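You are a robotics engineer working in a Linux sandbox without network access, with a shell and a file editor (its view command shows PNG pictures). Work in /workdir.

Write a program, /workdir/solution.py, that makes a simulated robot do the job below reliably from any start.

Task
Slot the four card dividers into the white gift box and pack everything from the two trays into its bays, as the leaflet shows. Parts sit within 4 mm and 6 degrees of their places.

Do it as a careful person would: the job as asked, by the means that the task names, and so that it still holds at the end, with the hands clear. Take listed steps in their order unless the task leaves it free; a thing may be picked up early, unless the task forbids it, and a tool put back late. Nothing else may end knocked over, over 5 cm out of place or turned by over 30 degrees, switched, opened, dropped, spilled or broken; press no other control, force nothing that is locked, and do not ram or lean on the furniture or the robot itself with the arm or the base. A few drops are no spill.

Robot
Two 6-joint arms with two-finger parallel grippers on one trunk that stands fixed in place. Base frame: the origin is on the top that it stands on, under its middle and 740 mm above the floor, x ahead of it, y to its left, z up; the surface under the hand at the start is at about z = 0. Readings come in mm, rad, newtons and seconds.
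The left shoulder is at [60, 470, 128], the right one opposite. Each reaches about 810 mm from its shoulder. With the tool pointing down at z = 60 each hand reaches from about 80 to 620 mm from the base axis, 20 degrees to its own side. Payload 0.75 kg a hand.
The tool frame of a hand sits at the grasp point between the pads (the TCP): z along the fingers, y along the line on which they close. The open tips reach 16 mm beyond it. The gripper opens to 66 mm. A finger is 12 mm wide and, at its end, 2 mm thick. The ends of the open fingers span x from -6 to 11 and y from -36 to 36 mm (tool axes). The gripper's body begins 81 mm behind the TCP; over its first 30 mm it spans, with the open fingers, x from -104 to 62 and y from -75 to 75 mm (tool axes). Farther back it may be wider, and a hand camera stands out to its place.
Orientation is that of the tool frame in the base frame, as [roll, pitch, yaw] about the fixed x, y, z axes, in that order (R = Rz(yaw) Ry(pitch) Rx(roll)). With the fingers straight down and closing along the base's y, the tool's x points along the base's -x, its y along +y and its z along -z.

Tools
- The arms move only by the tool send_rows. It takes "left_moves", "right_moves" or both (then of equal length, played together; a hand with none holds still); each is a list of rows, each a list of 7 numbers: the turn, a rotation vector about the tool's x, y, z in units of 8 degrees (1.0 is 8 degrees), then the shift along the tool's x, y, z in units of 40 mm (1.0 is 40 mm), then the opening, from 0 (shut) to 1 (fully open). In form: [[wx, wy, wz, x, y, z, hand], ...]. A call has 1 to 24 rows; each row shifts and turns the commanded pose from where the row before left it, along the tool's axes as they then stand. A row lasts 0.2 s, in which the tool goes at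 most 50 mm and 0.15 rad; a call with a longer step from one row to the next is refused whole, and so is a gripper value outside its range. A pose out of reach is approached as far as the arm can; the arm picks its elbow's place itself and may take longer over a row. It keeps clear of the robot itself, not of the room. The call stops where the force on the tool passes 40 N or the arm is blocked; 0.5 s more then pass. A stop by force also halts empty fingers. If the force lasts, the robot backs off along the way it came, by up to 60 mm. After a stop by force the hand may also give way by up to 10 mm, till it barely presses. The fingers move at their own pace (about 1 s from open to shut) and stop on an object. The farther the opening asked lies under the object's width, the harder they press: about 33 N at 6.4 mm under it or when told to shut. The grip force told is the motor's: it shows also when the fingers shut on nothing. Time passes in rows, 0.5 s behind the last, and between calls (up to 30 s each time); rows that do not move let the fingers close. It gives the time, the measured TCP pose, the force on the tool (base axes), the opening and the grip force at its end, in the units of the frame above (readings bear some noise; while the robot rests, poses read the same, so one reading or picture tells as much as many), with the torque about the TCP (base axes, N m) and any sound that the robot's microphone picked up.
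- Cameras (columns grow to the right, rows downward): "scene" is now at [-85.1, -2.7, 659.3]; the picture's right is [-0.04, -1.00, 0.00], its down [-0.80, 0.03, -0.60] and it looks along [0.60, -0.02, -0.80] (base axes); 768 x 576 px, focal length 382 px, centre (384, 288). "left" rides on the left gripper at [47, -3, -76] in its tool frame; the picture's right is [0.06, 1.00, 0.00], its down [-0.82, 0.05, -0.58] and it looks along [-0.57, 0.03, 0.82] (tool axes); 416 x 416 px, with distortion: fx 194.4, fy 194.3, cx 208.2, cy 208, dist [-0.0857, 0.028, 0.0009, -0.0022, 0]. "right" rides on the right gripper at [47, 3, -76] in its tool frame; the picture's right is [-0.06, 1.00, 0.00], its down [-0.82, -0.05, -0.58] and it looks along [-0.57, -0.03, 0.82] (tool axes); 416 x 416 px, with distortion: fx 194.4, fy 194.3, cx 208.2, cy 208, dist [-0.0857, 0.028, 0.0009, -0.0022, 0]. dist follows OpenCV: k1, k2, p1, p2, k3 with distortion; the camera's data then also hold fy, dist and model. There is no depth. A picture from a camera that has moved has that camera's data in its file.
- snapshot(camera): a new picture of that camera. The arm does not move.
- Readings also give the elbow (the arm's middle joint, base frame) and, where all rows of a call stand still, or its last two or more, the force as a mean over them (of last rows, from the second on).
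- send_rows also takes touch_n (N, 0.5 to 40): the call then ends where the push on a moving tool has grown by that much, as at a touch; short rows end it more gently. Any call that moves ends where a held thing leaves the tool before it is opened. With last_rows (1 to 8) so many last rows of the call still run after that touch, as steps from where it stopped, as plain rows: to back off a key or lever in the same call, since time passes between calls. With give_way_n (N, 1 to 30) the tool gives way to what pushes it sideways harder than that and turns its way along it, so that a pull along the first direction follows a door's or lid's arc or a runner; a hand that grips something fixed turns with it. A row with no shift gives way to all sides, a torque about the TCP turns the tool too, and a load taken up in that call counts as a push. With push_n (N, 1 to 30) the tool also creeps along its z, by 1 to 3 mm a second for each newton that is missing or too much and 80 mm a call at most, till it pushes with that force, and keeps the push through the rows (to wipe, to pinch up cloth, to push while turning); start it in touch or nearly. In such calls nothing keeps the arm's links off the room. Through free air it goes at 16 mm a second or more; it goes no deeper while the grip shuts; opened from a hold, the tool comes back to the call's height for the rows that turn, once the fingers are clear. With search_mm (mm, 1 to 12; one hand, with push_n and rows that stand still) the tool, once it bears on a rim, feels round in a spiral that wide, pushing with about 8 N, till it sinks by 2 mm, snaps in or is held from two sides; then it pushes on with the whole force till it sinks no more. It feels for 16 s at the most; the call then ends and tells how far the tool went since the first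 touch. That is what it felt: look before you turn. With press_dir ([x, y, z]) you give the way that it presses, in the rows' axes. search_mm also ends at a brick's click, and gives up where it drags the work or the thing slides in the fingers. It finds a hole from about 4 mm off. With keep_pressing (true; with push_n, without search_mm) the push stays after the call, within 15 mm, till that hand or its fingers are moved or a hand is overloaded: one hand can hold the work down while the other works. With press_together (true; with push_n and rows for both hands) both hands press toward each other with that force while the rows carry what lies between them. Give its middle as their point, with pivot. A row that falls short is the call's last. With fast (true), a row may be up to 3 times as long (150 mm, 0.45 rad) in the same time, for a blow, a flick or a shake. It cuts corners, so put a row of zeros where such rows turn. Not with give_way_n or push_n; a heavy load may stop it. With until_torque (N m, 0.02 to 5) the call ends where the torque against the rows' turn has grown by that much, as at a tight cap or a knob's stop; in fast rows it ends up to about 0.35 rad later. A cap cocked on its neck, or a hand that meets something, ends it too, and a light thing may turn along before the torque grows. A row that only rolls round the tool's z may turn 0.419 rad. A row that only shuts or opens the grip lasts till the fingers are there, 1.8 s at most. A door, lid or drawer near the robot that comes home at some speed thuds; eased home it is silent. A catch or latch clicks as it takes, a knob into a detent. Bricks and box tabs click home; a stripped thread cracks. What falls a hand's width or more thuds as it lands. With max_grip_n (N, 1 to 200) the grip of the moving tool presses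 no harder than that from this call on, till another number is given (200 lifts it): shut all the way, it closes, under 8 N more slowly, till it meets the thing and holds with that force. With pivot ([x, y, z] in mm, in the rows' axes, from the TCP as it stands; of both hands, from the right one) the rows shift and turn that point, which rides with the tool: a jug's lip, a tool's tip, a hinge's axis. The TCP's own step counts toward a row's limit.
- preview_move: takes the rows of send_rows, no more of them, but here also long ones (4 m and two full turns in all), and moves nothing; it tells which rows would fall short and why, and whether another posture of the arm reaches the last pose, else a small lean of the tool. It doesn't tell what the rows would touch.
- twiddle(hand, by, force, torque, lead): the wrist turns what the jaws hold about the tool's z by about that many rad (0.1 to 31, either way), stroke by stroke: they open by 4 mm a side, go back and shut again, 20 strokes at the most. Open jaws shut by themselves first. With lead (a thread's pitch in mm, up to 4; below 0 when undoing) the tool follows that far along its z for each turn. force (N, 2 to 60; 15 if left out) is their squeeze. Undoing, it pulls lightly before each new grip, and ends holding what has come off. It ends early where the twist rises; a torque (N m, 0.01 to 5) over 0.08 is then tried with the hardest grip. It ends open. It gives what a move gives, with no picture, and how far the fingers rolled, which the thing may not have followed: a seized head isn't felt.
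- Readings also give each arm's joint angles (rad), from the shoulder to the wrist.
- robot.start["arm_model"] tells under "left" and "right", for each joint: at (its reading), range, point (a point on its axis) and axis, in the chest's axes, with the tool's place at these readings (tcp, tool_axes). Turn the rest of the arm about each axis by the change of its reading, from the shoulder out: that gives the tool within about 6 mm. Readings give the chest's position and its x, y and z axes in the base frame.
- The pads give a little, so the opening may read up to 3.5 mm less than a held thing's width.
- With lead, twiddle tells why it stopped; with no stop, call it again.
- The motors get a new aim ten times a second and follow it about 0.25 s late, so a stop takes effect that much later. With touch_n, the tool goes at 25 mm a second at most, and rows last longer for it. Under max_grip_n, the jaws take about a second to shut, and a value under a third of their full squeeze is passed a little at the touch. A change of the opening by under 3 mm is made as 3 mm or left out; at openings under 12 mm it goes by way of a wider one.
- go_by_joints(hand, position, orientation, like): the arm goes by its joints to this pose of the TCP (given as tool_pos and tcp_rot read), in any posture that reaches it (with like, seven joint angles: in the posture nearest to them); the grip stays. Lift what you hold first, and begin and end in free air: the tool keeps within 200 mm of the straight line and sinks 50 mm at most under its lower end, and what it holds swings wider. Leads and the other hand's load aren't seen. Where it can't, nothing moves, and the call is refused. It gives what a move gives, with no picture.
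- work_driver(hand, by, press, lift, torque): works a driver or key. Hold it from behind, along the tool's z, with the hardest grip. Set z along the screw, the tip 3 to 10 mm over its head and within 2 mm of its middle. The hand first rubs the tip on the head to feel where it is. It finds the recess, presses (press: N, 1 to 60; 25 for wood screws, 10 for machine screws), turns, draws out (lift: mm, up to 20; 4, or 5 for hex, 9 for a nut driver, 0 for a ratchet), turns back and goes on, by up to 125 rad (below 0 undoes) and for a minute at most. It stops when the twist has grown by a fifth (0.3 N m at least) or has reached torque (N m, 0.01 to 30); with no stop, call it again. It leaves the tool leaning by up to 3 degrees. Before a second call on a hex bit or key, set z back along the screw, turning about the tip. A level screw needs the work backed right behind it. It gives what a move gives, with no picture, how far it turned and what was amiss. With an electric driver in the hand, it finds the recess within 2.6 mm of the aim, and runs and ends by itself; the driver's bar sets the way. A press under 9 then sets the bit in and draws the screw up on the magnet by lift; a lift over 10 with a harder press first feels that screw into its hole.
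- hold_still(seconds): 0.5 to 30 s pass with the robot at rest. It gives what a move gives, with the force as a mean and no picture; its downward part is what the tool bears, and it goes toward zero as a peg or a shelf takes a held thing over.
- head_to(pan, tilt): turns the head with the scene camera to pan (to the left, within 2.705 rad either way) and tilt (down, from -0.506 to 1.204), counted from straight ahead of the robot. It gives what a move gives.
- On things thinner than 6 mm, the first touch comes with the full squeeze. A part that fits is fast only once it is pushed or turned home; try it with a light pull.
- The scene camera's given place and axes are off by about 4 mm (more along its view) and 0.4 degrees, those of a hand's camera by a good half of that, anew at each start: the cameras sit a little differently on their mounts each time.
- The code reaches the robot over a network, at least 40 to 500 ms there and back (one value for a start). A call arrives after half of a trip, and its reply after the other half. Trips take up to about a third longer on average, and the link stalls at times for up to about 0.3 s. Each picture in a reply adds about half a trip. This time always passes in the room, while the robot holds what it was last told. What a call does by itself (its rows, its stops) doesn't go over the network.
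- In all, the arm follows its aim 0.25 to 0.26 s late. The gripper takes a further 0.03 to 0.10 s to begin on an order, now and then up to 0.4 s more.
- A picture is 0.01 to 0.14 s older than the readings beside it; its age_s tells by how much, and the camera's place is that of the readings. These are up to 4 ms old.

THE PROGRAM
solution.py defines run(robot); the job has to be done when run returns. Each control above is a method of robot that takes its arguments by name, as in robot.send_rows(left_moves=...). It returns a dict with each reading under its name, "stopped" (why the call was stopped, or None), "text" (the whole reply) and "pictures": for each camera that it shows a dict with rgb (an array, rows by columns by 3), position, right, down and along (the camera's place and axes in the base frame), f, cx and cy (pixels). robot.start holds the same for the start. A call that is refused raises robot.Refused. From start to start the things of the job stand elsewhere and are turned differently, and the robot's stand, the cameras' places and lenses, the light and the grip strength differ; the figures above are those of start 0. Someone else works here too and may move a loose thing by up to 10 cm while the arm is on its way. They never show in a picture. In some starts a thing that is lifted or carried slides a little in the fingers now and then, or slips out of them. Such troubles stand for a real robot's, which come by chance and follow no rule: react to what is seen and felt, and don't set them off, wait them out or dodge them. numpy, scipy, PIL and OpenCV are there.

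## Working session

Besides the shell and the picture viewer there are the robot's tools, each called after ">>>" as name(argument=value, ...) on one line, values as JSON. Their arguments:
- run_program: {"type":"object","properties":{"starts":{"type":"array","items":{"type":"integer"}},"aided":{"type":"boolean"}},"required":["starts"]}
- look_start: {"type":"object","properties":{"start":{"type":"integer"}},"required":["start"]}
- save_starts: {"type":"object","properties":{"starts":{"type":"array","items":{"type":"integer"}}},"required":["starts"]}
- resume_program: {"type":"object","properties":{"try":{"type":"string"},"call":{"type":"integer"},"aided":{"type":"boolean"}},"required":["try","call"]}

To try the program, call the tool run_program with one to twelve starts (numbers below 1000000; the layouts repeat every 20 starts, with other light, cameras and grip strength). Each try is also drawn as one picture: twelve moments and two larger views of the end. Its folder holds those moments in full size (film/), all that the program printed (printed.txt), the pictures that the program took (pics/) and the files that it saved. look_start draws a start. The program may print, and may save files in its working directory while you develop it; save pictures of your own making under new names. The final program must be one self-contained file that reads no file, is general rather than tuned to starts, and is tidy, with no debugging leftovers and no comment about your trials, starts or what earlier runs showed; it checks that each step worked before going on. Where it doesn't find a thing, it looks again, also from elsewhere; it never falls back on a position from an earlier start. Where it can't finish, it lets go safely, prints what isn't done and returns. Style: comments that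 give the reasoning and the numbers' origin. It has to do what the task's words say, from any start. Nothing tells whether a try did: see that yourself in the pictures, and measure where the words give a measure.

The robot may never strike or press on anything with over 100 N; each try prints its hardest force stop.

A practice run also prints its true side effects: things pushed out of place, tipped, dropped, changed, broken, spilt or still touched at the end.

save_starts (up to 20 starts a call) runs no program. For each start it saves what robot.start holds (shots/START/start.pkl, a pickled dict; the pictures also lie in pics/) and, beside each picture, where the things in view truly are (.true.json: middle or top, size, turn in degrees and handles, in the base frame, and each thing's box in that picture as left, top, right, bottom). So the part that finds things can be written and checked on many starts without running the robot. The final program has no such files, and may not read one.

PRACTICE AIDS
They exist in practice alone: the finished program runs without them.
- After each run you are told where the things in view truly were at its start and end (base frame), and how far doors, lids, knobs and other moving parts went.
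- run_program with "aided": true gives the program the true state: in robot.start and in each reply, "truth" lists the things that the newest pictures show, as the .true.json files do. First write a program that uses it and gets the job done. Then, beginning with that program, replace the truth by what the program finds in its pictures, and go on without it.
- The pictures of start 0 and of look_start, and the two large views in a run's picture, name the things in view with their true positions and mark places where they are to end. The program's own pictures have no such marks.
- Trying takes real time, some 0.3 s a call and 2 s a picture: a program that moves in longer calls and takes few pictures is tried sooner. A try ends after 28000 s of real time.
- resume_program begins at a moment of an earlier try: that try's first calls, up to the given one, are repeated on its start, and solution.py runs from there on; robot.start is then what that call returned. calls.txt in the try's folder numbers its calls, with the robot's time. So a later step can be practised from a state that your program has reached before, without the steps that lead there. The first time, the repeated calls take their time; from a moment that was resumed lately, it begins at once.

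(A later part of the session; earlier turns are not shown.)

```bash
cd /workdir && cat src/c_things.py src/d_arm.py src/e_find.py
```

```text
# ----------------------------------------------------------------------------
# The kit. Sizes are measured from close pictures. Each frame has its origin in the middle of
# the thing's underside, with the axes it has in the packed box: x to the back, y to the left.
# ----------------------------------------------------------------------------
WHITE, CARD, BLACK = (225, 225, 225), (190, 155, 110), (28, 28, 28)
BOX_X, BOX_Y, RIM, WALL, FLOOR = 95.0, 129.5, 62.0, 2.5, 2.5
SLOTS_Y, SLOT_X = (81.3, 34.3, -56.8), -27.5  # the middles between the pairs of guide ribs
CARD_TOP = FLOOR + 36
TRAY_FLOOR = 4.0


def box_shape():
    x, y = BOX_X - WALL, BOX_Y - WALL
    solids = [block((-x, x), (-y, y), (0, FLOOR), (215, 215, 215), spacing=20)]
    for s in (-1, 1):
        solids += [block((s * x, s * BOX_X), (-BOX_Y, BOX_Y), (0, RIM), WHITE),
                   block((-BOX_X, BOX_X), (s * y, s * BOX_Y), (0, RIM), WHITE)]
        for k in (-1, 1):
            solids += [block((s * x, s * (x - 3)), (slot + 2.4 * k, slot + 4.8 * k), (FLOOR, CARD_TOP), WHITE)
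                       for slot in SLOTS_Y]
            solids.append(block((SLOT_X + 2.4 * k, SLOT_X + 4.8 * k), (s * y, s * (y - 3)), (FLOOR, CARD_TOP), WHITE))
    return Shape(solids)


def tray_shape():
    solids = [block((-139, 139), (-139, 139), (0, TRAY_FLOOR), (75, 66, 60), spacing=20)]
    for s in (-1, 1):
        solids += [block((s * 133.2, s * 140), (-137, 137), (0, 11), (85, 50, 35), 2, 4),
                   block((-137, 137), (s * 133.2, s * 140), (0, 11), (85, 50, 35), 2, 4)]
    return Shape(solids)


def short_divider_shape():
    """It has a notch from above, with a flared mouth, where the long divider crosses."""
    solids = [block((-91.3, 91.3), (-1.5, 1.5), (0, 18), CARD)]
    for s in (-1, 1):
        side = [(s * 91.3, 1), (s * 91.3, 36), (SLOT_X + s * 2.2, 1), (SLOT_X + s * 2.2, 33), (SLOT_X + s * 3.9, 36)]
        solids.append(Solid([(x, y, z) for x, z in side for y in (-1.5, 1.5)], CARD))
    return Shape(solids)


def long_divider_shape():
    """It has three slits from below."""
    ends = [126] + [slot + s * 2.2 for slot in SLOTS_Y for s in (1, -1)] + [-126]
    return Shape([block((-1.5, 1.5), (-126, 126), (18, 36), CARD)]
                 + [block((-1.5, 1.5), ends[i:i + 2], (0, 35), CARD) for i in (0, 2, 4, 6)])


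def tube_shape():
    """As it lies: on its shoulder and its crimp, the axis sloping by 4 degrees."""
    lying = pose(z=11.9, pitch=4)
    cap = [(x, u, v) for x in (-56, -38) for u, v in ring(11.5, 11.5)]
    body = [(-36, u, v) for u, v in ring(12.3, 12.3)] + list(itertools.product([56], (-20, 20), (-0.4, 0.4)))
    return Shape([Solid(apply(lying, cap), BLACK), Solid(apply(lying, body), WHITE)])


def cable_shape():
    """An oval coil of twelve pieces, with a black strap across it."""
    section = [(0, 3), (0, 14), (0.8, 16), (2.5, 16.7), (4.3, 16), (5.1, 14), (5.1, 3), (2.5, 1)]
    turns = np.arange(13) * np.pi / 6
    coil = [Solid([((27.5 - d) * np.cos(u), (19 - d) * np.sin(u), z) for u in turns[i:i + 2] for d, z in section],
                  (205, 205, 200)) for i in range(12)]
    return Shape(coil + [Solid([(x, u, 9 + v) for x in (-4.1, 4.1) for u, v in ring(20, 9, 12)], BLACK)])


def brick(length, width, height, colour, round_off=0.0):
    return block((-length / 2, length / 2), (-width / 2, width / 2), (0, height), colour, round_off)


def towel_shape():
    towel = brick(108, 40.6, 18, WHITE, 4)
    band = [(x, y * 1.01, z * 1.01) for x in (-12, 12) for _, y, z in towel.points]
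    return Shape([towel, Solid(band, (200, 150, 90))])


SHAPES = {
    'box': box_shape(),
    'tray': tray_shape(),
    'short divider': short_divider_shape(),
    'long divider': long_divider_shape(),
    'tube': tube_shape(),
    'charger': Shape([brick(48, 33, 24, WHITE, 2.5)]),
    # The insert's two holes are drawn as dark discs.
    'insert': Shape([brick(54, 66, 30, (205, 175, 130))]
                    + [turned([(15.5, 29), (15.5, 30.1)], (95, 75, 50), y) for y in (-16.1, 16.1)]),
    'dental kit': Shape([brick(112, 27, 16.5, (75, 150, 130))]),
    'comb': Shape([brick(112, 27, 16.5, (215, 135, 150))]),
    'cotton buds': Shape([brick(112, 27, 16.5, (130, 165, 75))]),
    'cable': cable_shape(),
    'tea': Shape([brick(54, 38, 30, (190, 165, 35))]),
    'towel': towel_shape(),
    'battery': Shape([brick(100, 28, 64, (55, 90, 175), 3.5),
                      block((-42, 42), (-14.05, -13), (6, 56), (150, 155, 155), spacing=100)]),  # its label
    'bottle': Shape([turned([(14.3, 0), (14.3, 56.5), (10, 66)], (130, 75, 40)), turned([(10, 66), (10, 84)], BLACK),
                     turned([(14.4, 9), (14.4, 43.5)], (205, 180, 150))]),
}


# ----------------------------------------------------------------------------
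# The arms
# ----------------------------------------------------------------------------
OPEN = 66.0
TIP = 16.0                           # the fingertips lie this far beyond the TCP
DOWN = np.diag([-1.0, 1.0, -1.0, 1.0])  # the tool pointing down, closing along y
JOINTS = [0, 1, 3, 4, 5, 6]          # the third of the seven readings is no joint on this arm


def finger_shape(side, swell=0.0):
    """One finger, measured from its pad. It is a wedge: 10 mm wide and sharp at the tip."""
    def level(z, x0, x1, y0, y1):
        return [(x, side * y, z) for x in (x0 - swell, x1 + swell) for y in (y0 - swell / 2, y1 + swell)]
    tip, waist = level(TIP + swell, -1.3, 8.9, 0.5, 0.8), level(-25, -16, 16.8, 4.1, 19.9)
    return Shape([Solid(tip + waist),
                  Solid(waist + level(-38, -22, 27, 5, 25) + level(-57, -28, 27, 6, 26) + level(-78, -18, 18, 6, 26),
                        spacing=6)])


def finger_bulk(side):
    """The room that a finger needs, measured by pushing it against an edge at several depths."""
    levels = ((TIP, -6, 10, 1.8), (-34, -20, 21, 19.5), (-57, -28, 27, 26), (-78, -18, 18, 26))
    return Shape([Solid([(x, side * y, z) for z, x0, x1, thick in levels for x in (x0, x1) for y in (0, thick)])])


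FINGERS = {side: finger_shape(side) for side in (-1, 1)}
FINGER_BULKS = {side: finger_bulk(side) for side in (-1, 1)}
FINGER_BLINDS = {side: finger_shape(side, 1.2) for side in (-1, 1)}  # what they hide, with a margin
# The gripper's body, the wrist, and the housing that stands out on the side away from the camera.
PALM = Shape([block((-36, 36), (-77, 77), (-114, -76), spacing=8), block((-34, 34), (-34, 34), (-230, -114), spacing=8),
              block((-106, -30), (-30, 30), (-165, -81), spacing=8)])
LENS = Shape([block((30, 63), (-18, 18), (-92, -68), spacing=8)])
LINK = Shape([block((-45, 45), (-45, 45), (-30, 336), spacing=40)])  # the upper arm and the forearm, 306 and 300 mm


def hand_bodies(T, opening, fingers=FINGER_BULKS):
    return [(fingers[s], T @ pose(y=s * opening / 2)) for s in (-1, 1)] + [(PALM, T), (LENS, T)]


def link_between(a, b):
    T = np.eye(4)
    T[:3, 2], T[:3, 3] = unit(b - a), a
    T[:3, 0] = unit(np.cross(T[:3, 2], (0.01, 0.01, 1)))
    T[:3, 1] = np.cross(T[:3, 2], T[:3, 0])
    return LINK, T


def glide(A, B, share):
    """A tool pose between two. Turning by yaw keeps the wrist off the end of its range."""
    a, b = (Rotation.from_matrix((T @ DOWN)[:3, :3]).as_euler('xyz', degrees=True) for T in (A, B))
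    roll, pitch, yaw = a + share * (b - a)
    return pose(*(A[:3, 3] + share * (B[:3, 3] - A[:3, 3])), yaw, pitch, roll) @ DOWN


class Arm:
    """An arm's geometry, where it truly is, and how it trails its command.

    `error` is what the pictures have taught: the offsets of the six joint readings, then a step
    each for the arm's foot, for the camera's mount, and for what is left over near this posture.
    """

    def __init__(self, side, start, at):
        self.side, self.sign, self.at = side, 1 if side == 'left' else -1, at
        model, chest = start['arm_model'][side], np.array(start['chest position'], float)
        self.zero = np.array(model['at'])[JOINTS]
        self.limits = np.array(model['range'])[JOINTS]
        self.points = np.array(model['point'])[JOINTS] + chest
        self.axes = unit(np.array(model['axis'])[JOINTS])
        self.tool = pose(*(model['tcp'] + chest))
        self.tool[:3, :3] = Rotation.from_matrix(np.array(model['tool_axes']).T).as_matrix()
        self.foot = pose(*self.points[0, :2])
        self.error = np.zeros(24)
        self.read(start)
        self.mount = inv(self.reading) @ View(start['pictures'][side]).T
        self.aim, self.opening = self.q.copy(), OPEN
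        # Friction: a joint trails its command by `sag`, plus or minus `stick` by the way it last went
        # (`heading`, -1 to 1). In rad, measured with small steps. The shoulder carries the arm's weight.
        self.sag = np.array([0, -22, -4.5, 0, -1.5, 0]) / 1000
        self.stick = np.array([2.5, 20, 7.5, 2.5, 3, 3]) / 1000
        self.heading = np.zeros(6)

    def read(self, reply):
        self.reading = pose(*reply[self.side + '_tool_pos'], *np.array(reply[self.side + '_tcp_rot'])[::-1] / DEG)
        # The pose is read more finely than the joints, so they are worked back from it.
        self.q = self.solve(self.reading, np.array(reply[self.side + '_joint angles'])[JOINTS])
        self.width, self.squeeze = reply[self.side + '_gripper_width'], reply[self.side + '_gripper_force']
        self.pose = self.true(self.q)

    def chain(self, q):
        """The tool's pose, and a point on each joint's axis and its direction."""
        T, points, axes = np.eye(4), [], []
        for point, axis, angle in zip(self.points, self.axes, q - self.zero):
            points.append(apply(T, point))
            axes.append(T[:3, :3] @ axis)
            link = twist(np.r_[0, 0, 0, axis * angle])
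            link[:3, 3] = point - link[:3, :3] @ point
            T = T @ link
        return T @ self.tool, np.array(points), np.array(axes)

    def jacobian(self, q):
        """The tool's pose and its step, in its own axes, for a turn of each joint."""
        T, points, axes = self.chain(q)
        return T, np.c_[np.cross(axes, T[:3, 3] - points) @ T[:3, :3], axes @ T[:3, :3]].T

    def solve(self, target, q):
        """The joint angles for a pose by the arm's model, from a guess; None if there are none."""
        for _ in range(25):
            T, J = self.jacobian(q)
            change = np.linalg.solve(J, step_of(inv(T) @ target))
            q = q + change * min(1, 0.4 / (np.abs(change).max() + 1e-12))
            if np.abs(change).max() < 2e-5:
                return q
        return None

    def stand(self):
        return self.foot @ twist(self.error[6:12]) @ inv(self.foot)

    def true(self, q):
        return self.stand() @ self.chain(q + self.error[:6])[0] @ twist(self.error[18:])

    def camera(self):
        return self.pose @ self.mount @ twist(self.error[12:18])

    def nominal(self, T):
        return inv(self.stand()) @ T @ inv(twist(self.error[18:]))

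    def stretch(self, T):
        """How far the wrist is from the shoulder for a true pose. The arm is straight at 606 mm."""
        wrist = apply(self.nominal(T) @ inv(self.tool), self.points[4])
        return np.linalg.norm(wrist - self.points[1])

    def joints_for(self, T, guess=None):
        """The joint readings at which the tool is truly at a pose; None if it can't get there."""
        if self.stretch(T) > 596:
            return None
        q = self.solve(self.nominal(T), (self.q if guess is None else guess) + self.error[:6])
        if q is None:
            return None
        q = q - self.error[:6]
        return q if ((q > self.limits[:, 0] + 0.07) & (q < self.limits[:, 1] - 0.07)).all() else None

    def bodies(self, fingers=FINGER_BULKS):
        points = apply(self.stand(), self.chain(self.q + self.error[:6])[1])
        return (hand_bodies(self.pose, self.width, fingers)
                + [link_between(points[1], points[2]), link_between(points[2], points[4])])

    def aims_along(self, waypoints, pace):
        """Joint commands, one a row, that lead through true poses in spite of the friction."""
        aims, q, here = [], self.q, self.pose
        for there in waypoints:
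            distance, angle = apart(here, there)
            count = int(np.ceil(max(distance / pace, angle / (pace / 5.5), 1e-6)))
            # Longer stretches start and end gently.
            shares = np.arange(1, count + 1) / count if count < 3 else np.r_[np.arange(count) + 0.5, count] / count
            for share in shares:
                goal = self.joints_for(glide(here, there, share), q)
                if goal is None:
                    raise Trouble('the %s arm cannot reach %s' % (self.side, there[:3, 3].round()))
                # A joint that has only a little way to go gets only a part of its friction made up for.
                turn = np.clip((goal - q) / (0.002, 0.002, 0.003, 0.004, 0.004, 0.004), -1, 1)
                self.heading += np.abs(turn) * (np.sign(turn) - self.heading)
                aims.append(goal + self.sag + self.stick * self.heading)
                q = goal
            here = there
        return aims

    def rows_for(self, aims):
        """Each command as a step from the one before, split where it is too long for one row."""
        rows = []
        for aim in aims:
            A, B = self.chain(self.aim)[0], self.chain(aim)[0]
            distance, angle = apart(A, B)
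            count = int(np.ceil(max(distance / 49, angle / 8.4, 1e-6)))
            poses = [between(A, B, k / count) for k in range(count + 1)]
            rows += [step_of(inv(a) @ b) for a, b in zip(poses, poses[1:])]
            self.aim = aim
        return [[*(step[3:] / (8 * DEG)), *(step[:3] / 40)] for step in rows]

    def learn_lag(self):
        """After a free move, take in a part of the lag that was not foreseen; much of it is chance."""
        news = np.clip(self.aim - self.q - self.sag - self.stick * self.heading, -0.012, 0.012)
        share = np.array([0, 0.5, 0, 0, 0, 0]) * np.abs(self.heading)
        self.sag += 0.4 * (1 - share) * news
        self.stick += 0.4 * share * news * np.sign(self.heading)


# ----------------------------------------------------------------------------
# Finding a thing in a picture
# ----------------------------------------------------------------------------
def likeness(seen, colour):
    """How well colours match (0 to 1), from their logs. Shade and blur may darken and dull one."""
    bright = (seen - colour).mean(-1)
    seen, colour = seen - seen.mean(-1, keepdims=True), colour - colour.mean(-1, keepdims=True)
    vivid = np.clip((seen * colour).sum(-1) / ((colour ** 2).sum(-1) + 1e-6), 0.55, 1.25)
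    hue = ((seen - vivid[..., None] * colour) ** 2).sum(-1)
    return np.exp(-0.5 * (hue / 0.2 ** 2 + (bright / np.where(bright > 0, 0.4, 0.55)) ** 2))


def agreement(view, outline, fit, number):
    """The share of a body's outline that is there, less if it has the wrong colour."""
    own = outline.owners == number
    colour = likeness(outline.seen(view)[own], outline.colours[own]).mean()
    return fit[outline.body == number].mean() * min(1.0, colour / 0.65)


def search(view, shape, T, half, turns, cell, count):
    """The likeliest poses of a shape, shifted from T by up to `half` and turned by any of `turns`.

    A pose scores where the shape's colour lies just inside its outline and not just outside.
    Seen on level planes, a shift of the shape is a shift of the picture, which makes that quick.
    """
    n, pad = int(half / cell), int((1.3 * shape.radius + 12) / cell)
    grid = np.arange(-n - pad, n + pad + 1) * cell
    plane = np.stack(np.meshgrid(grid + T[0, 3], grid + T[1, 3], [0.0], indexing='ij'), -1)[:, :, 0]
    logs, maps, best, best_turn = {}, {}, np.zeros((2 * n + 1,) * 2, np.float32), np.zeros((2 * n + 1,) * 2)
    for turn in turns:
        body = [(shape, shifted(pose(yaw=turn) @ shifted(T, -T[:3, 3]), T[:3, 3]))]
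        spacing = shape.radius * view.f[0] / np.linalg.norm(view.T[:3, 3] - T[:3, 3]) / 9
        outline = Outline(view, body, [0], spacing)
        points = outline.points(body)
        points[:, 2] = np.round(points[:, 2] / (3 * cell)) * 3 * cell
        uv = view.project(points)
        to_plane = np.linalg.inv(np.stack([view.project(points + axis) - uv for axis in np.eye(3)[:2]], 2))
        sides = [points[:, :2] - T[:2, 3] + np.einsum('nij,nj->ni', to_plane, outline.uv - uv + k * outline.normal)
                 for k in (-1.4, 1.4)]
        sides = np.clip(np.round(np.array(sides) / cell).astype(int) + pad, 0, 2 * pad)
        total, full = np.zeros_like(best), 1e-6
        for side, i in zip(*np.nonzero(outline.owners == 0)):
            colour, height = outline.colours[side, i], points[i, 2]
            key = (height, *np.round(colour / 0.3))
            if height not in logs:
                logs[height] = np.log(sample(view.smooth, view.project(plane + (0, 0, height)))) - view.tint
            if key not in maps:
                maps[key] = likeness(logs[height], colour).astype(np.float32)
            (a, b), (c, d) = sides[side, i], sides[1 - side, i]
            total += maps[key][a:a + 2 * n + 1, b:b + 2 * n + 1] - maps[key][c:c + 2 * n + 1, d:d + 2 * n + 1]
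            full += 1 if outline.owners[1 - side, i] else 1 - likeness(outline.colours[1 - side, i], colour)
        best_turn[total / full > best] = turn
        best = np.maximum(best, total / full)
    peaks = np.argwhere((best == cv2.dilate(best, np.ones((5, 5)))) & (best > 0))
    peaks = peaks[np.argsort(-best[peaks[:, 0], peaks[:, 1]])[:count]]
    return [(best[i, j], shifted(pose(yaw=best_turn[i, j]) @ shifted(T, -T[:3, 3]),
                                 T[:3, 3] + ((i - n) * cell, (j - n) * cell, 0))) for i, j in peaks]


def snap(view, shape, T, others, doubt, reach=4.0):
    """Pull one shape onto the picture's edges. Gives its pose, the share of its visible outline
    that is there (and in the right colour), and the number of points on that outline."""
    first, information = T, np.linalg.inv(doubt)
    for r in (reach, 2.5):
        bodies = [(shape, T)] + others
        outline = Outline(view, bodies, [0], 2.0)
        if len(outline.uv) < 8:
            return T, 0.0, 0
        design = outline.motion(view, bodies)[0]
        step, _, fit = settle(design, *outline.find_edges(view, r), information, step_of(inv(T) @ first),
                              np.maximum(0.7, r * np.array([0.5, 0.35, 0.25])))
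        T = T @ twist(step)
    outline.motion(view, [(shape, T)] + others)
    return T, agreement(view, outline, fit, 0), len(fit)
```

```bash
cd /workdir && cat src/f_world.py src/g_rig.py src/h_survey.py
```

```text
# ----------------------------------------------------------------------------
# What is believed about the arms, the cameras and the things: one Kalman filter
# ----------------------------------------------------------------------------
class Thing:
    """`local` is its pose on its holder: an arm, the box, or None for the room."""

    def __init__(self, kind, T, at):
        self.kind, self.shape, self.at = kind, SHAPES[kind], at
        self.holder, self.local = None, T
        self.match, self.points = 1.0, 0  # how the last picture agreed, and on how many points
        self.lost = False

    @property
    def pose(self):
        return self.local if self.holder is None else self.holder.pose @ self.local

    @property
    def body(self):
        return self.shape, self.pose


SLACK = spread(0.6, 0.2)                    # what joint offsets leave unexplained of a hand's pose
STANDING = spread((5, 5, 0.2), (0.15, 0.15, 3))  # a thing that was just found on a level surface
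HEAD = 48                                   # the scene camera's place in the state, after the arms'


class World:
    def __init__(self, start):
        self.arms = [Arm('left', start, 0), Arm('right', start, 24)]
        self.head = View(start['pictures']['scene']).T
        self.things, self.tints = [], {}
        # The wrist joints carry most of the 2 to 6 degrees by which a hand is misread.
        arm = block_diag(np.diag((np.array([1.2, 1.2, 1.2, 4, 2.5, 3.5]) * DEG) ** 2),
                         spread(4, 0.8), spread(2.5, 0.25), SLACK)
        self.doubt = block_diag(arm, arm, spread((4, 4, 7), 0.45))
        for arm in self.arms:
            # All the same, the fingertips lie within some millimetres of their reading.
            self.learn(self.sway(arm)[:3], np.zeros(3), 7.0 ** 2 * np.eye(3))

    def add(self, kind, T):
        self.things.append(Thing(kind, T, len(self.doubt)))
        self.doubt = block_diag(self.doubt, STANDING)
        return self.things[-1]

    def of_kind(self, kind):
        return [thing for thing in self.things if thing.kind == kind]

    def bodies(self, *without):
        return [thing.body for thing in self.things if thing not in without and not thing.lost]

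    def block(self, at):
        return np.eye(6, len(self.doubt), at)

    def sway(self, part):
        """The step of an arm's tool or of a thing, in its own axes, for a step of the state."""
        if part is None:
            return np.zeros((6, len(self.doubt)))
        if isinstance(part, Thing):
            return self.block(part.at) + adjoint(inv(part.local)) @ self.sway(part.holder)
        return (part.jacobian(part.q + part.error[:6])[1] @ self.block(part.at)
                + adjoint(inv(part.pose) @ part.foot) @ self.block(part.at + 6) + self.block(part.at + 18))

    def camera(self, arm):
        """The pose and the sway of an arm's camera, or of the scene camera for None."""
        if arm is None:
            return self.head, self.block(HEAD)
        return arm.camera(), adjoint(inv(arm.mount)) @ self.sway(arm) + self.block(arm.at + 12)

    def shift(self, step):
        for arm in self.arms:
            arm.error += step[arm.at:arm.at + 24]
            arm.pose = arm.true(arm.q)
        self.head = self.head @ twist(step[HEAD:HEAD + 6])
        for thing in self.things:
            thing.local = thing.local @ twist(step[thing.at:thing.at + 6])

    def learn(self, design, news, noise):
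        gain = np.linalg.solve(design @ self.doubt @ design.T + noise, design @ self.doubt).T
        self.shift(gain @ news)
        self.doubt -= gain @ design @ self.doubt
        self.doubt = (self.doubt + self.doubt.T) / 2

    def loosen(self, at, doubt, keep=1.0):
        """Add doubt to six numbers of the state, and keep only a share of what was known of them."""
        self.doubt[at:at + 6] *= keep
        self.doubt[:, at:at + 6] *= keep
        self.doubt[at:at + 6, at:at + 6] += doubt

    def moved(self, arm, before):
        """An arm's slack belongs to a posture; it fades over about 150 mm or 40 degrees."""
        distance, angle = apart(before, arm.pose)
        keep = np.exp(-distance / 150 - angle / 40)
        self.loosen(arm.at + 18, (1 - keep ** 2) * SLACK, keep)
        arm.error[18:] *= keep
        arm.pose = arm.true(arm.q)

    def hand_over(self, thing, holder):
        """From now on the thing rides with another holder."""
        change, sway, T = np.eye(len(self.doubt)), self.sway(thing), thing.pose
        thing.holder, thing.local = holder, T if holder is None else inv(holder.pose) @ T
        change[thing.at:thing.at + 6] = sway - adjoint(inv(thing.local)) @ self.sway(holder)
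        self.doubt = change @ self.doubt @ change.T

    def put(self, thing, holder, local, doubt):
        """Believe a thing to be somewhere new, whatever was believed before."""
        thing.holder, thing.local, thing.lost = holder, local, False
        self.loosen(thing.at, doubt, 0.0)

    def view(self, picture, arm):
        view = View(picture)
        view.T, view.tint = self.camera(arm)[0], self.tints.get(arm, np.zeros(3))
        return view

    def blinds(self):
        return [body for arm in self.arms for body in arm.bodies(FINGER_BLINDS)]

    def rough_step(self, view, arm):
        """Where a camera's pose is much in doubt, try many poses and close in on the best ones."""
        bodies = self.bodies() + self.blinds()
        outline = Outline(view, bodies, range(len(self.bodies())), 9.0)
        points = apply(inv(view.T), outline.points(bodies))
        sway = self.camera(arm)[1]
        doubt = sway @ self.doubt @ sway.T + spread(3, 0.2)
        random, mean, cloud = np.random.default_rng(0), np.zeros(6), 1.5 * doubt
        for blur, count in ((4.0, 4000), (3.0, 1000), (2.0, 600), (1.3, 600)):
            log = np.log(cv2.GaussianBlur(view.smooth, (0, 0), blur / 2))
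            steps = random.multivariate_normal(mean, cloud, count)
            turns = Rotation.from_rotvec(steps[:, 3:]).as_matrix()
            uv = view.pixel((points - steps[:, None, :3]) @ turns)
            change = sample(log, uv + blur * outline.normal) - sample(log, uv - blur * outline.normal)
            score = np.clip((change * outline.change).sum(2) / np.maximum(outline.contrast, 0.3), -0.6, 0.6)
            score = (score * view.sees(uv)).mean(1) - 0.001 * (steps @ np.linalg.inv(doubt) * steps).sum(1)
            best = steps[np.argsort(-score)[:12]]
            mean, cloud = best[:4].mean(0), 1.5 * np.cov(best.T) + 0.03 * cloud
        return self.doubt @ sway.T @ np.linalg.solve(doubt, mean)

    def look(self, picture, arm, rough=False):
        """Fit all that is believed to the edges in one picture, and note how each thing agrees."""
        things = [thing for thing in self.things if not thing.lost]
        for thing in things:
            # No shape is exact, so many pictures must not add up to certainty.
            self.loosen(thing.at, spread((0.1, 0.1, 0.02), (0.02, 0.02, 0.05)))
        self.loosen(HEAD if arm is None else arm.at + 18, spread(0.1, 0.03))
        view, information, back = self.view(picture, arm), np.linalg.inv(self.doubt), np.zeros(len(self.doubt))
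        if rough:
            back = -self.rough_step(view, arm)
            self.shift(-back)
        for thing in self.things:
            thing.match, thing.points = 0.0, 0
        for limit in (9, 6, 4, 3) if rough else (12, 6, 3):
            view.T, camera_sway = self.camera(arm)
            bodies = self.bodies() + self.blinds()
            outline = Outline(view, bodies, range(len(things)))
            if len(outline.uv) < 10:
                return view
            of_body, of_camera = outline.motion(view, bodies)
            design = of_camera @ camera_sway
            for number, thing in enumerate(things):
                design[outline.body == number] += of_body[outline.body == number] @ self.sway(thing)
            reach = np.clip(1.5 + 2.5 * np.sqrt((design @ self.doubt * design).sum(1)), 2, limit)
            widths = [np.maximum(0.7, reach * share) for share in (0.5, 0.4, 0.3, 0.22)]
            step, normal, fit = settle(design, *outline.find_edges(view, reach), information, back, widths)
            self.shift(step)
            back -= step
        doubt = np.linalg.inv(normal)
        self.doubt = (doubt + doubt.T) / 2
        view.T, view.outline, view.fit = self.camera(arm)[0], outline, fit
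        outline.motion(view, self.bodies() + self.blinds())
        light = outline.colours.min(2) > np.log(60)
        if light.any():
            view.tint = view.tint + 0.7 * np.median((outline.seen(view) - outline.colours)[light], axis=0)
            self.tints[arm] = view.tint
        for number in np.unique(outline.body):
            things[number].match = agreement(view, outline, fit, number)
            things[number].points = (outline.body == number).sum()
        return view

    def align_fingers(self, picture, arm):
        """The open fingers' tips show how the camera sits on the hand."""
        at, view = arm.at + 12, View(picture)
        information, step = np.linalg.inv(spread(2.5, 0.25)), np.zeros(6)
        fingers = hand_bodies(pose(z=1000), OPEN, FINGERS)[:2]
        for reach in (12, 6, 3):
            view.T = pose(z=1000) @ arm.mount @ twist(step)
            outline = Outline(view, fingers, [0, 1], 1.5)
            outline.keep((outline.local[:, 2] > -20) & (outline.owners < 0).any(0))
            more, normal, fit = settle(outline.motion(view, fingers)[1], *outline.find_edges(view, reach),
                                       information, -step, np.maximum(0.7, reach * np.array([0.5, 0.35, 0.25])))
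            step += more
        if fit.mean() > 0.5:
            self.learn(self.block(at)[:3], (step - arm.error[12:18])[:3], np.linalg.inv(normal)[:3, :3] + 0.1 * np.eye(3))
        return step, fit.mean()


# ----------------------------------------------------------------------------
# Moving and looking
# ----------------------------------------------------------------------------
FINGERTIPS = np.array([(x, y, TIP) for x in (-6, 9) for y in (-15, 15)], float)
CLEAR = 118.0  # the height at which things travel: 30 mm over the bottles, the tallest things here


class Rig:
    def __init__(self, robot):
        self.robot, self.world = robot, World(robot.start)
        self.arms = self.world.arms

    def other(self, arm):
        return self.arms[arm is self.arms[0]]

    def held(self, arm):
        return next((thing for thing in self.world.things if thing.holder is arm), None)

    def read(self, reply):
        for arm in self.arms:
            before = arm.pose
            arm.read(reply)
            self.world.moved(arm, before)

    def anchor(self, arm):
        """Rows go on from the last command, which a stop leaves unknown. This gives a known one."""
        T = raised(arm.reading, 6)
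        self.read(self.robot.go_by_joints(hand=arm.side, position=T[:3, 3].tolist(),
                                          orientation=Rotation.from_matrix(T[:3, :3]).as_euler('xyz').tolist(),
                                          like=np.insert(arm.q, 2, 0).tolist()))
        arm.aim = arm.solve(T, arm.q)
        arm.heading[:] = 0

    def send(self, arm, rows, **options):
        rows = [[*map(float, row), arm.opening / OPEN] for row in rows]
        for first in range(0, len(rows), 24):
            reply = self.robot.send_rows(**{arm.side + '_moves': rows[first:first + 24]}, **options)
            self.read(reply)
            if reply['stopped']:
                self.anchor(arm)
                raise Trouble('the %s arm was stopped: %s' % (arm.side, reply['stopped']))

    def move(self, arm, waypoints, pace=40.0):
        """Through true poses, at a pace in mm a row. Still rows at the end let the joints come to rest."""
        self.send(arm, arm.rows_for(arm.aims_along(waypoints, pace)) + [[0] * 6] * 2)
        arm.learn_lag()

    def miss(self, arm, T):
        """The offsets from their goal of the held thing's corners, or else of the fingertips."""
        thing = self.held(arm)
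        points = FINGERTIPS if thing is None else apply(thing.local, thing.shape.corners)
        return apply(arm.pose, points) - apply(T, points)

    def creep(self, arm, T, step=6.0):
        """Go to a pose in short steps, correcting on the way. Tells whether it got there.

        Corrections that ride on a steady descent hold the line to about 0.4 mm. The hand is soft,
        so a step that falls well short has met something, and presses with a few newtons only.
        """
        for _ in range(int(abs(arm.pose[2, 3] - T[2, 3]) / step) + 4):
            left = arm.pose[2, 3] - T[2, 3]
            height = left * (1 - 1 / np.ceil(left / step - 0.2)) if left > step else 0.0
            self.move(arm, [raised(T, height)], pace=step / 2.5)
            short = arm.pose[2, 3] - T[2, 3] - height
            if short > 3.5:
                return False
            if height == 0 and short < 1.0:
                return True
        return False

    def fingers(self, arm, opening, force=None):
        arm.opening = min(opening, OPEN)
        self.send(arm, [[0] * 6] * 2, **({} if force is None else {'max_grip_n': force}))

    def lowest(self, arm, T):
        """The height of the lowest point of a hand and its load at a pose."""
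        thing = self.held(arm)
        points = FINGERTIPS if thing is None else np.r_[FINGERTIPS, apply(thing.local, thing.shape.corners)]
        return apply(T, points)[:, 2].min()

    def travel(self, arm, T):
        """Up, across at a clear height, and down to a pose."""
        ends = [raised(X, max(0.0, CLEAR - self.lowest(arm, X))) for X in (arm.pose, T)]
        self.move(arm, [within_reach(arm, X) for X in ends] + [T])

    def park(self, arm):
        """Beside its tray, where the hand hides nothing from the scene camera."""
        T = pose(300, arm.sign * 500, 230) @ DOWN
        if apart(arm.pose, T)[0] > 30:
            self.travel(arm, T)

    def picture(self, arm):
        name = 'scene' if arm is None else arm.side
        return self.robot.snapshot(camera=name)['pictures'][name]

    def look(self, arm, rough=False):
        return self.world.look(self.picture(arm), arm, rough)


def within_reach(arm, T):
    """A pose, drawn in toward the shoulder as far as needed."""
    inward = unit(np.r_[arm.points[1, :2] - T[:2, 3], 0])
    while arm.stretch(T) > 588 and np.linalg.norm(arm.points[1, :2] - T[:2, 3]) > 100:
        T = shifted(T, 3 * inward)
    return T


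# ----------------------------------------------------------------------------
# Taking stock
# ----------------------------------------------------------------------------
# How many there are of each small thing, and how it is turned on its tray.
KIT = {'tube': (2, 0), 'charger': (2, 0), 'insert': (1, 0), 'dental kit': (1, 0), 'comb': (1, 0),
       'cotton buds': (1, 0), 'cable': (1, 90), 'tea': (1, 90), 'towel': (2, 0), 'battery': (2, 0), 'bottle': (2, 0)}
# The dividers stand in a rack, 32 mm apart. One looks like the next, so they are sought together.
RACK = [('long divider', pose())] + [('short divider', pose(-32.3 * k, yaw=-90)) for k in (1, 2, 3)]
RACK_SHAPE = Shape([Solid(apply(T, solid.points), CARD) for kind, T in RACK for solid in SHAPES[kind].solids])


def level(world, T):
    """The height of the surface under a place: a tray's floor, the box's, or the table."""
    for kind, height in (('tray', TRAY_FLOOR), ('box', FLOOR)):
        for thing in world.of_kind(kind):
            if (np.abs(apply(inv(thing.pose), T[:3, 3])[:2]) < thing.shape.high[:2]).all():
                return height
    return 0.0


def sightings(world, view, shape, T, half, turn, count):
    """Scored poses of a shape within `half` mm and `turn` degrees of T, the best first."""
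    step = min(12.0, 200 / shape.radius)
    turns = np.arange(-int(turn / step), int(turn / step) + 1) * step
    others, found = world.bodies() + world.blinds(), []
    for score, X in search(view, shape, T, half, turns, 4 if shape.radius > 160 else 2, count):
        X[2, 3] = level(world, X) if shape.radius < 160 else 0.0
        X, match, points = snap(view, shape, X, others, spread((4, 4, 0.1), (0.1, 0.1, 3)))
        if match > 0.45 and points > 20:
            found.append((match + 0.5 * score, X))
    return sorted(found, key=lambda item: -item[0])


def is_free(world, shape, T):
    """Two things can't stand in one place. Rough poses may overlap a little."""
    middle = apply(T, shape.middle)
    for thing in world.things:
        if thing.kind in ('tray', 'box') or thing.lost:
            continue
        inside = (np.abs(apply(inv(thing.pose), middle) - thing.shape.middle) < (thing.shape.high - thing.shape.low) / 2 + 3)
        if inside.all() or gap([(shape, T)], [thing.body], 0.0) < -4:
            return False
    return True


def find_furniture(world, picture):
    """The box in the middle and a tray on either side of it."""
    view = world.view(picture, None)
    for kind, y in (('box', -40), ('tray', 290), ('tray', -350)):
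        if not any(abs(thing.pose[1, 3] - y) < 160 for thing in world.of_kind(kind)):
            for _, T in sightings(world, view, SHAPES[kind], pose(330, y), 160, 25, 3)[:1]:
                world.add(kind, T)
    world.look(picture, None)


def missing(world):
    wanted = dict({kind: count for kind, (count, _) in KIT.items()}, **{'long divider': 1, 'box': 1, 'tray': 2})
    return [kind for kind, count in wanted.items() if len(world.of_kind(kind)) < count]


def find_kit(world, picture, arm, half, turn):
    """Look for all that is missing on and around the trays. The surest sighting takes its place first."""
    view, found = world.view(picture, arm), []
    for tray in world.of_kind('tray'):
        if not view.sees(view.project(tray.pose[:3, 3])):
            continue
        floor = pose(*tray.pose[:2, 3], TRAY_FLOOR, yaw_of(tray.pose))
        for kind in missing(world):
            if kind == 'long divider':
                found += [(score + 0.2, kind, T) for score, T in sightings(world, view, RACK_SHAPE, floor, half, turn, 4)]
            elif kind in KIT:
                count, yaw = KIT[kind]
                found += [(score, kind, T) for score, T in
                          sightings(world, view, SHAPES[kind], floor @ pose(yaw=yaw), half, turn, count + 3)]
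    for score, kind, T in sorted(found, key=lambda item: -item[0]):
        parts = RACK if kind == 'long divider' else [(kind, pose())]
        if score > 0.7 and kind in missing(world) and all(is_free(world, SHAPES[k], T @ X) for k, X in parts):
            for k, X in parts:
                world.add(k, T @ X).score = score
    world.look(picture, arm)


def viewpoint(arm, target, yaw, pitch, distance, roll=0.0):
    """A tool pose from which the hand's camera has a target in the open part of its picture."""
    T = pose(0, 0, 0, yaw, pitch, roll) @ DOWN
    camera = T @ arm.mount
    ray = camera[:3, :3] @ unit(np.array([0, -0.3, 1]))
    return within_reach(arm, shifted(T, target - distance * ray - camera[:3, 3]))


def calibrate(rig, arm):
    """Pictures of the known things from different postures teach the arm's errors."""
    world = rig.world
    box = world.of_kind('box')[0].pose[:3, 3]
    tray = max((thing.pose[:3, 3] for thing in world.of_kind('tray')), key=lambda place: arm.sign * place[1])
    agreed = 0
    for share, yaw, pitch, roll, distance in ((0.3, -20, 0, 0, 330), (0, 20, -15, 0, 270), (0, -80, 0, 0, 270),
                                              (1, -80, -25, 0, 290), (1, -35, -10, -15, 270), (1, 0, -15, 0, 260)):
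        rig.travel(arm, viewpoint(arm, tray + share * (box - tray), arm.sign * yaw, pitch, distance, arm.sign * roll))
        picture = rig.picture(arm)
        if agreed < 3:
            world.align_fingers(picture, arm)
        agreed += world.look(picture, arm, rough=agreed < 2).fit.mean() > 0.6
    if agreed < 4:
        raise Trouble("the %s hand's pictures do not agree with the scene" % arm.side)


def take_stock(rig):
    """Find everything, first with the scene camera and then, for what is missing, from the hands."""
    world = rig.world
    for arm in rig.arms:
        rig.anchor(arm)
        rig.park(arm)
    for turn in (12, 45):
        if missing(world):
            picture = rig.picture(None)
            find_furniture(world, picture)
            find_kit(world, picture, None, 140, turn)
    if 'box' in missing(world) or 'tray' in missing(world):
        raise Trouble('the box and both trays were not found')
    for arm in rig.arms:
        calibrate(rig, arm)
        rig.park(arm)
    rig.look(None)
```

```bash
cd /workdir && cat src/i_plan.py src/j_skills.py shim.py x5.py lk.py build.py
```

```text
# ----------------------------------------------------------------------------
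# Choosing a hand and a grip
# ----------------------------------------------------------------------------
class Grip:
    """How a kind of thing is held: where the fingertips go, how wide it is there, and the squeeze.

    The tips go only as deep as a safe hold needs, because the bays leave them little room.
    """

    def __init__(self, spots, height, width, force, yaws=(0, 180)):
        self.spots, self.height, self.width, self.force, self.yaws = spots, height, width, force, yaws

    def poses(self):
        """Tool poses in the thing's frame, each with a cost. Leaning the tool adds reach."""
        for (rank, spot), yaw, pitch in itertools.product(enumerate(self.spots), self.yaws, (0, -8, -16, -24, 8, 16)):
            yield rank + abs(pitch) / 12, pose(*spot, self.height, yaw) @ pose(pitch=pitch) @ DOWN @ pose(z=-TIP)


CARTON_GRIP = Grip([(0, 0), (-12, 0)], 9, 27, 8)
GRIPS = {
    'short divider': Grip([(0, 0), (-12, 0)], 20, 3, 200),
    'long divider': Grip([(0, 0), (0, 14), (0, 56)], 20, 3, 200, (90, -90)),
    'tube': Grip([(-24, 0)], 8, 23, 10),
    'charger': Grip([(0, 0)], 14, 33, 15),
    'insert': Grip([(0, 0)], 16, 3, 15),  # by the web between its holes: it is too wide for the hand
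    'dental kit': CARTON_GRIP, 'comb': CARTON_GRIP, 'cotton buds': CARTON_GRIP,
    'cable': Grip([(0, 0)], 4, 38, 10),
    'tea': Grip([(0, 0)], 21, 38, 8),
    'towel': Grip([(0, 0), (-12, 0)], 6, 41, 8),
    'battery': Grip([(0, 0)], 48, 28, 30),
    'bottle': Grip([(0, 0)], 68, 20, 25, range(0, 360, 30)),
}
LET_GO = 4.0  # the fingers open this much wider than a thing to let go of it


def room(world, thing, T, opening):
    """The gap between a hand at a pose and all but the thing that it handles."""
    return gap(hand_bodies(T, opening), world.bodies(thing, *seats(world, thing)), 6.0)


def seats(world, thing):
    return []


def release_height(world, thing, T):
    """How far above its place a thing has to be let go, for the fingers to stay clear of the walls."""
    low, high = 0.0, 48.0
    opening = GRIPS[thing.kind].width + LET_GO
    if room(world, thing, T, opening) > 0.5:
        return low
    while high - low > 1:
        middle = (low + high) / 2
        low, high = (low, middle) if room(world, thing, raised(T, middle), opening) > 0.5 else (middle, high)
    return high


def reaches(arm, T, rise):
    """Whether a hand gets to a pose and to one above it, with a margin and its wrist unwound."""
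    return (abs(yaw_of(T @ DOWN)) < 115 and all(arm.stretch(X) < 584 and arm.joints_for(X) is not None
                                                for X in (T, raised(T, rise))))


def best_grip(world, thing, start, goal):
    """The cheapest way to take a thing from one pose to another: (cost, arm, tool pose on the thing)."""
    grip, best = GRIPS[thing.kind], None
    for cost, G in sorted(grip.poses(), key=lambda item: item[0]):
        for arm in world.arms:
            if best and best[0] <= cost:
                return best
            if reaches(arm, start @ G, 50) and reaches(arm, goal @ G, RIM + 8):
                if room(world, thing, start @ G, grip.width + 6) > 1:
                    total = (cost + release_height(world, thing, goal @ G) / 4 + abs(yaw_of(goal @ G @ DOWN)) / 200
                             + sum(max(0, arm.stretch(T @ G) - 540) for T in (start, goal)) / 40)
                    if not best or total < best[0]:
                        best = total, arm, G
    return best


def stopovers(world, thing):
    """Where one hand can leave a thing for the other: a divider in a free slot, the rest on the table."""
    box = world.of_kind('box')[0].pose
    if thing.kind == 'short divider':
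        places = [box @ pose(0, y, FLOOR) for y in SLOTS_Y]
    else:
        places = [pose(x, y, 0, yaw) for x in (125, 95) for y in (0, 90, -90) for yaw in (0, 90)]
    return [T for T in places if gap([(thing.shape, raised(T, 1))], world.bodies(thing), 30) > (
        0.3 if thing.kind == 'short divider' else 20)]


def route(world, thing, goal):
    """The next leg of a thing's way: (arm, tool pose on the thing, where it is put down)."""
    direct = best_grip(world, thing, thing.pose, goal)
    if direct:
        return direct[1], direct[2], goal
    legs = [(best_grip(world, thing, thing.pose, T), best_grip(world, thing, T, goal), T)
            for T in stopovers(world, thing)]
    legs = [leg for leg in legs if leg[0] and leg[1]]
    if not legs:
        raise Trouble('no hand can take the %s to its place' % thing.kind)
    first, _, T = min(legs, key=lambda leg: leg[0][0] + leg[1][0])
    return first[1], first[2], T


# ----------------------------------------------------------------------------
# Taking and putting
# ----------------------------------------------------------------------------
SNUG = ('short divider', 'long divider', 'insert', 'bottle')  # these have about 1 mm of play in their places


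def loosen_in_hand(world, thing, along, turn):
    """A held thing can only slide and swivel in the plane of the pads."""
    to_thing = adjoint(inv(thing.local))
    world.loosen(thing.at, to_thing @ spread((along, 0.05, along), (0.05, turn, 0.05)) @ to_thing.T)


def check_hold(rig, arm, thing):
    width = GRIPS[thing.kind].width
    if not max(width - 6, 0.6) < arm.width < width + 4:
        raise Trouble('the %s is not in the hand (opening %.1f mm)' % (thing.kind, arm.width))


def take(rig, arm, thing, G):
    world, grip = rig.world, GRIPS[thing.kind]
    if arm.opening < OPEN:
        rig.fingers(arm, OPEN)
    rig.travel(arm, raised(thing.pose @ G, 50))
    rig.look(arm)
    if thing.match < 0.45:
        raise Trouble('the %s is not where it was' % thing.kind)
    opening = next((grip.width + extra for extra in (24, 18, 12) if grip.width + extra <= OPEN
                    and room(world, thing, thing.pose @ G, grip.width + extra) > 2), grip.width + 6)
    above = thing.shape.high[2] - grip.height + 6
    rig.move(arm, [raised(thing.pose @ G, above)], pace=15)
    rig.look(arm)
    rig.fingers(arm, min(opening, grip.width + 10) if thing.kind == 'insert' else opening)
    if not rig.creep(arm, thing.pose @ G, 8):
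        raise Trouble('the fingers met something above the %s' % thing.kind)
    log('pregrip', st6(inv(thing.pose @ G) @ arm.pose))
    rig.fingers(arm, 0, grip.force)
    log('gripped', thing.kind, arm.width, arm.squeeze, st6(inv(thing.pose @ G) @ arm.pose))
    check_hold(rig, arm, thing)
    # The pads centre the thing and turn it parallel to them; along them it stays as it lay.
    world.hand_over(thing, arm)
    to_thing = adjoint(inv(thing.local))
    world.loosen(thing.at, to_thing @ spread((0.3, 3, 0.3), (2, 0.3, 3)) @ to_thing.T)
    squared = [1, 3, 5]
    world.learn((adjoint(thing.local) @ world.block(thing.at))[squared], -step_of(thing.local @ G)[squared],
                spread(0.3, (0.4, 0, 0.3) if thing.kind.endswith('divider') else 1.0)[squared][:, squared])
    start = arm.pose
    rig.move(arm, [raised(start, 15)], pace=4)
    rig.move(arm, [raised(start, 50)], pace=15)
    log('lifted', arm.width, arm.squeeze)
    check_hold(rig, arm, thing)


def watch_point(rig, arm, thing, T):
    """The pose of the free hand from which it sees most of a thing that the other holds at T."""
    world, free = rig.world, rig.other(arm)
    working = hand_bodies(T, arm.width) + hand_bodies(raised(T, 60), arm.width)
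    bodies = [(thing.shape, T @ thing.local)] + world.bodies(thing) + working[:4]
    view, best = View(rig.robot.start['pictures'][free.side]), (0, None)
    for yaw, pitch in itertools.product((30, 60, 90), (-25, -45)):
        for distance in range(220, 460, 30):
            X = viewpoint(free, apply(T @ thing.local, thing.shape.middle), -free.sign * yaw, pitch, distance)
            hand = hand_bodies(X, OPEN)
            if reaches(free, X, 0) and rig.lowest(free, X) > 105 and gap(hand, working, 30) >= 30:
                view.T = X @ free.mount
                best = max(best, (len(Outline(view, bodies + hand, [0]).uv), X), key=lambda item: item[0])
                break
    return best[1]


def put(rig, arm, thing, holder, place):
    """Lower the held thing to a place on a holder (the box, or None for the table) and let go."""
    world, grip = rig.world, GRIPS[thing.kind]

    def tool(height):
        return raised((place if holder is None else holder.pose @ place) @ inv(thing.local), height)

    def inspect(label):
        for camera in cameras:
            rig.look(camera)
        log(label, 'match %.2f/%d' % (thing.match, thing.points), 'off', st6(inv(place) @ inv(holder.pose if holder else np.eye(4)) @ thing.pose), 'inhand', st6(thing.local @ rig.G), 'sd', np.sqrt(np.diag(world.doubt)[thing.at:thing.at + 6]) * [1, 1, 1, 57, 57, 57])

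    cameras = [arm]
    over = RIM + 10 - place[2, 3] if holder else 25
    rig.travel(arm, tool(over))
    check_hold(rig, arm, thing)
    if thing.kind in SNUG and holder:
        X = watch_point(rig, arm, thing, tool(over / 2))
        if X is not None:
            rig.travel(rig.other(arm), X)
            cameras.append(rig.other(arm))
    loosen_in_hand(world, thing, 1.0, 1.0)
    inspect('over')
    drop = release_height(world, thing, tool(0))
    log('drop', drop)
    if thing.kind in SNUG and holder:
        for height in {'short divider': (62, 52, 39, 30), 'long divider': (62, 52, 39, 30, 21, 12),
                       'insert': (62, 52, 39, 30), 'bottle': (45, 34, 24)}[thing.kind]:
            ok = rig.creep(arm, tool(height), 5)
            loosen_in_hand(world, thing, 0.2, 0.7)
            inspect('gate %d %s' % (height, ok))
    else:
        rig.creep(arm, tool(drop + 12), 12)
        inspect('near')
    ok = rig.creep(arm, tool(drop + 0.5), 6)
    log('down', ok, st6(inv(tool(drop)) @ arm.pose), arm.width)
    rig.fingers(arm, arm.width + LET_GO + 3)
    world.put(thing, holder, place, spread((2, 2, 0.7), (1.5, 1.5, 2.5)))
    start = arm.pose
    rig.move(arm, [raised(start, 20)], pace=5)
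    rig.move(arm, [within_reach(arm, raised(start, max(45, RIM + 35 - rig.lowest(arm, start))))], pace=20)
    rig.fingers(arm, OPEN)
    rig.G = np.eye(4)
    inspect('placed')
    if len(cameras) > 1:
        rig.park(cameras[1])


def bring(rig, thing, place):
    world, box = rig.world, rig.world.of_kind('box')[0]
    for _ in range(3):
        arm, G, T = route(world, thing, box.pose @ place)
        log('== ', thing.kind, arm.side, 'to', T[:3, 3], 'grip', G[:3, 3], Rotation.from_matrix((G @ DOWN)[:3, :3]).as_euler('xyz', degrees=True))
        rig.G = G
        rig.park(rig.other(arm))
        take(rig, arm, thing, G)
        if T[2, 3] > 1 and level(world, T) == FLOOR:
            put(rig, arm, thing, box, inv(box.pose) @ T)
        else:
            put(rig, arm, thing, None, T)
        if apart(thing.pose, box.pose @ place)[0] < 20:
            return


BACK, FRONT = 33.25, -60.75           # the middles of the bays behind and before the long divider
BAYS = (104.9, 57.8, -11.25, -92.65)  # and from left to right
# The leaflet's steps in their order. Within a step, what stands by a wall goes first.
PACKING = [
    ('short divider', 0, SLOTS_Y[2], 0), ('short divider', 0, SLOTS_Y[1], 0), ('short divider', 0, SLOTS_Y[0], 0),
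    ('long divider', SLOT_X, 0, 0),
    ('tube', BACK - 1, BAYS[0], 0), ('tube', BACK - 1, BAYS[1], 0),
    ('charger', FRONT, BAYS[0], 0), ('charger', FRONT, BAYS[1], 0), ('insert', FRONT, BAYS[3], 0),
    ('dental kit', BACK - 1.2, BAYS[2] + 29, 0), ('cotton buds', BACK - 1.2, BAYS[2] - 29, 0), ('comb', BACK, BAYS[2], 0),
    ('cable', FRONT, BAYS[2] + 21.25, 0), ('tea', FRONT, BAYS[2] - 21.25, 0),
    ('towel', BACK, BAYS[2] + 21, 16.5), ('towel', BACK, BAYS[2] - 21, 16.5),
    ('battery', BACK, BAYS[3] - 15.5, 0), ('battery', BACK, BAYS[3] + 16.5, 0),
    ('bottle', FRONT, BAYS[3] - 16.1, 0), ('bottle', FRONT, BAYS[3] + 16.1, 0),
]
# ---- development shim
import pickle, time, traceback
np.set_printoptions(precision=2, suppress=True, linewidth=200)
LOG=open('log.txt','w');CALLS=[0];NOW=[0.0];LOOKS=[]
def log(*a): print('[%d %.0fs]'%(CALLS[0],NOW[0]),*a,file=LOG,flush=True)
class Counting:
    def __init__(s,r): s.r=r;s.start=r.start;s.Refused=r.Refused
    def __getattr__(s,n):
        f=getattr(s.r,n)
        def g(**k):
            CALLS[0]+=1;r=f(**k);NOW[0]=r.get('t',NOW[0])
            if n!='snapshot' and not r.get('stopped') is None: log('STOPPED',r['stopped'])
            if 'sound' in r or 'microphone' in r.get('text','') or 'heard' in r.get('text',''): log('SOUND',[l for l in r['text'].split('\n') if 'ound' in l or 'heard' in l or 'microphone' in l])
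            return r
        return g
def state(w,full=False):
    d=dict(arms=[{k:(v.copy() if hasattr(v,'copy') else v) for k,v in vars(a).items()} for a in w.arms],head=w.head.copy(),
      things=[dict({k:v for k,v in vars(t).items() if k not in('shape','holder')},holder=None if t.holder is None else t.holder.side if isinstance(t.holder,Arm) else w.things.index(t.holder)) for t in w.things],
      tints={None if k is None else k.side:v for k,v in w.tints.items()},calls=CALLS[0])
    d['doubt']=w.doubt.copy() if full else w.doubt.astype(np.float32)[np.triu_indices(len(w.doubt))][:0]
    return d
def restore(d):
    w=World.__new__(World);w.arms=[]
    for v in d['arms']:
        a=Arm.__new__(Arm);vars(a).update({k:(x.copy() if hasattr(x,'copy') else x) for k,x in v.items()});w.arms.append(a)
    side={a.side:a for a in w.arms};w.head=d['head'];w.doubt=d['doubt'].copy();w.things=[]
    for v in d['things']:
        t=Thing(v['kind'],v['local'],v['at']);vars(t).update(v);w.things.append(t)
    for t in w.things: t.holder=side[t.holder] if isinstance(t.holder,str) else None if t.holder is None else w.things[t.holder]
    w.tints={side.get(k):v for k,v in d['tints'].items()}
    return w
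def st6(T): return step_of(T)*[1,1,1,1/DEG,1/DEG,1/DEG]
_look=World.look
def look(self,picture,arm,*a,**k):
    before=state(self,True);c0=self.camera(arm)[0].copy();v=_look(self,picture,arm,*a,**k);n=len(LOOKS);LOOKS.append(0)
    if hasattr(v,'fit') and hasattr(v,'outline'):
        d=apart(c0,v.T)
        log('look',n,arm.side if arm else 'scene','n %d fit %.2f innov %.1f %.2f'%(len(v.fit),v.fit.mean(),*d),' '.join('%s:%.2f'%(t.kind[:5],t.match) for t in self.things if t.points>25 and t.match<0.5))
    pic=dict(picture,rgb=cv2.imencode('.png',np.asarray(picture['rgb']))[1])
    np.savez_compressed('look%03d.npz'%n,d=np.frombuffer(pickle.dumps(dict(before=before,after=state(self),pic=pic,arm=arm.side if arm else None,uv=getattr(getattr(v,'outline',None),'uv',None),fit=getattr(v,'fit',None))),np.uint8))
    return v
World.look=look
def run(robot):
    rig=Rig(Counting(robot));w=rig.world
    take_stock(rig);log('missing',missing(w));done=[]
    box=w.of_kind('box')[0]
    for n,(kind,x,y,z) in enumerate(PACKING):
        pickle.dump(state(w,True),open('cp%02d.pkl'%n,'wb'));log('CHECKPOINT',n)
        thing=min((t for t in w.of_kind(kind) if t not in done),key=lambda t:apart(t.pose,box.pose)[0])
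        try: bring(rig,thing,pose(x,y,FLOOR+z))
        except Trouble as e:
            log('TROUBLE',e);print(n,e)
            for a in rig.arms: rig.look(a)
            rig.look(None);return
        done.append(thing)
    for a in rig.arms: rig.park(a)
    rig.look(None)
"""lk.py run looks... : overlay montage"""
from dev import *
import dev
def load(run,n):
    d=pickle.loads(np.load(f'{run}/look{n:03d}.npz')['d'].tobytes());d['pic']['rgb']=cv2.imdecode(d['pic']['rgb'],1);return d
_s=open('/workdir/shim.py').read();exec(_s[_s.index('def state'):_s.index('_look=')]);CALLS=[0]
if __name__=='__main__':
    run=glob.glob('runs/'+sys.argv[1]+'*'+sys.argv[2])[0];ims=[];sc=float(sys.argv[3])
    for n in sys.argv[4:]:
        raw=n.endswith('r');n=int(n.rstrip('r'));d=load(run,n);v=View(d['pic'])
        im=overlay(v,None if raw else d['uv'],d['fit'],2,rot=d['arm'] is not None,crop=None if d['arm'] else (130,130,650,450)).copy()
        im=cv2.resize(im,None,fx=sc/2,fy=sc/2,interpolation=cv2.INTER_AREA);cv2.putText(im,str(n),(5,20),0,0.7,(255,255,0),2);ims.append(im)
    save(ims,max(1,min(len(ims),int(1400//max(i.shape[1] for i in ims)))))
import sys,glob
src=''.join(open(f).read() for f in sorted(glob.glob('/workdir/src/[a-z]_*.py')))
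for f in sys.argv[1:]: src+='\n\n'+open(f).read()
open('/workdir/solution.py','w').write(src)
compile(src,'solution.py','exec')
```

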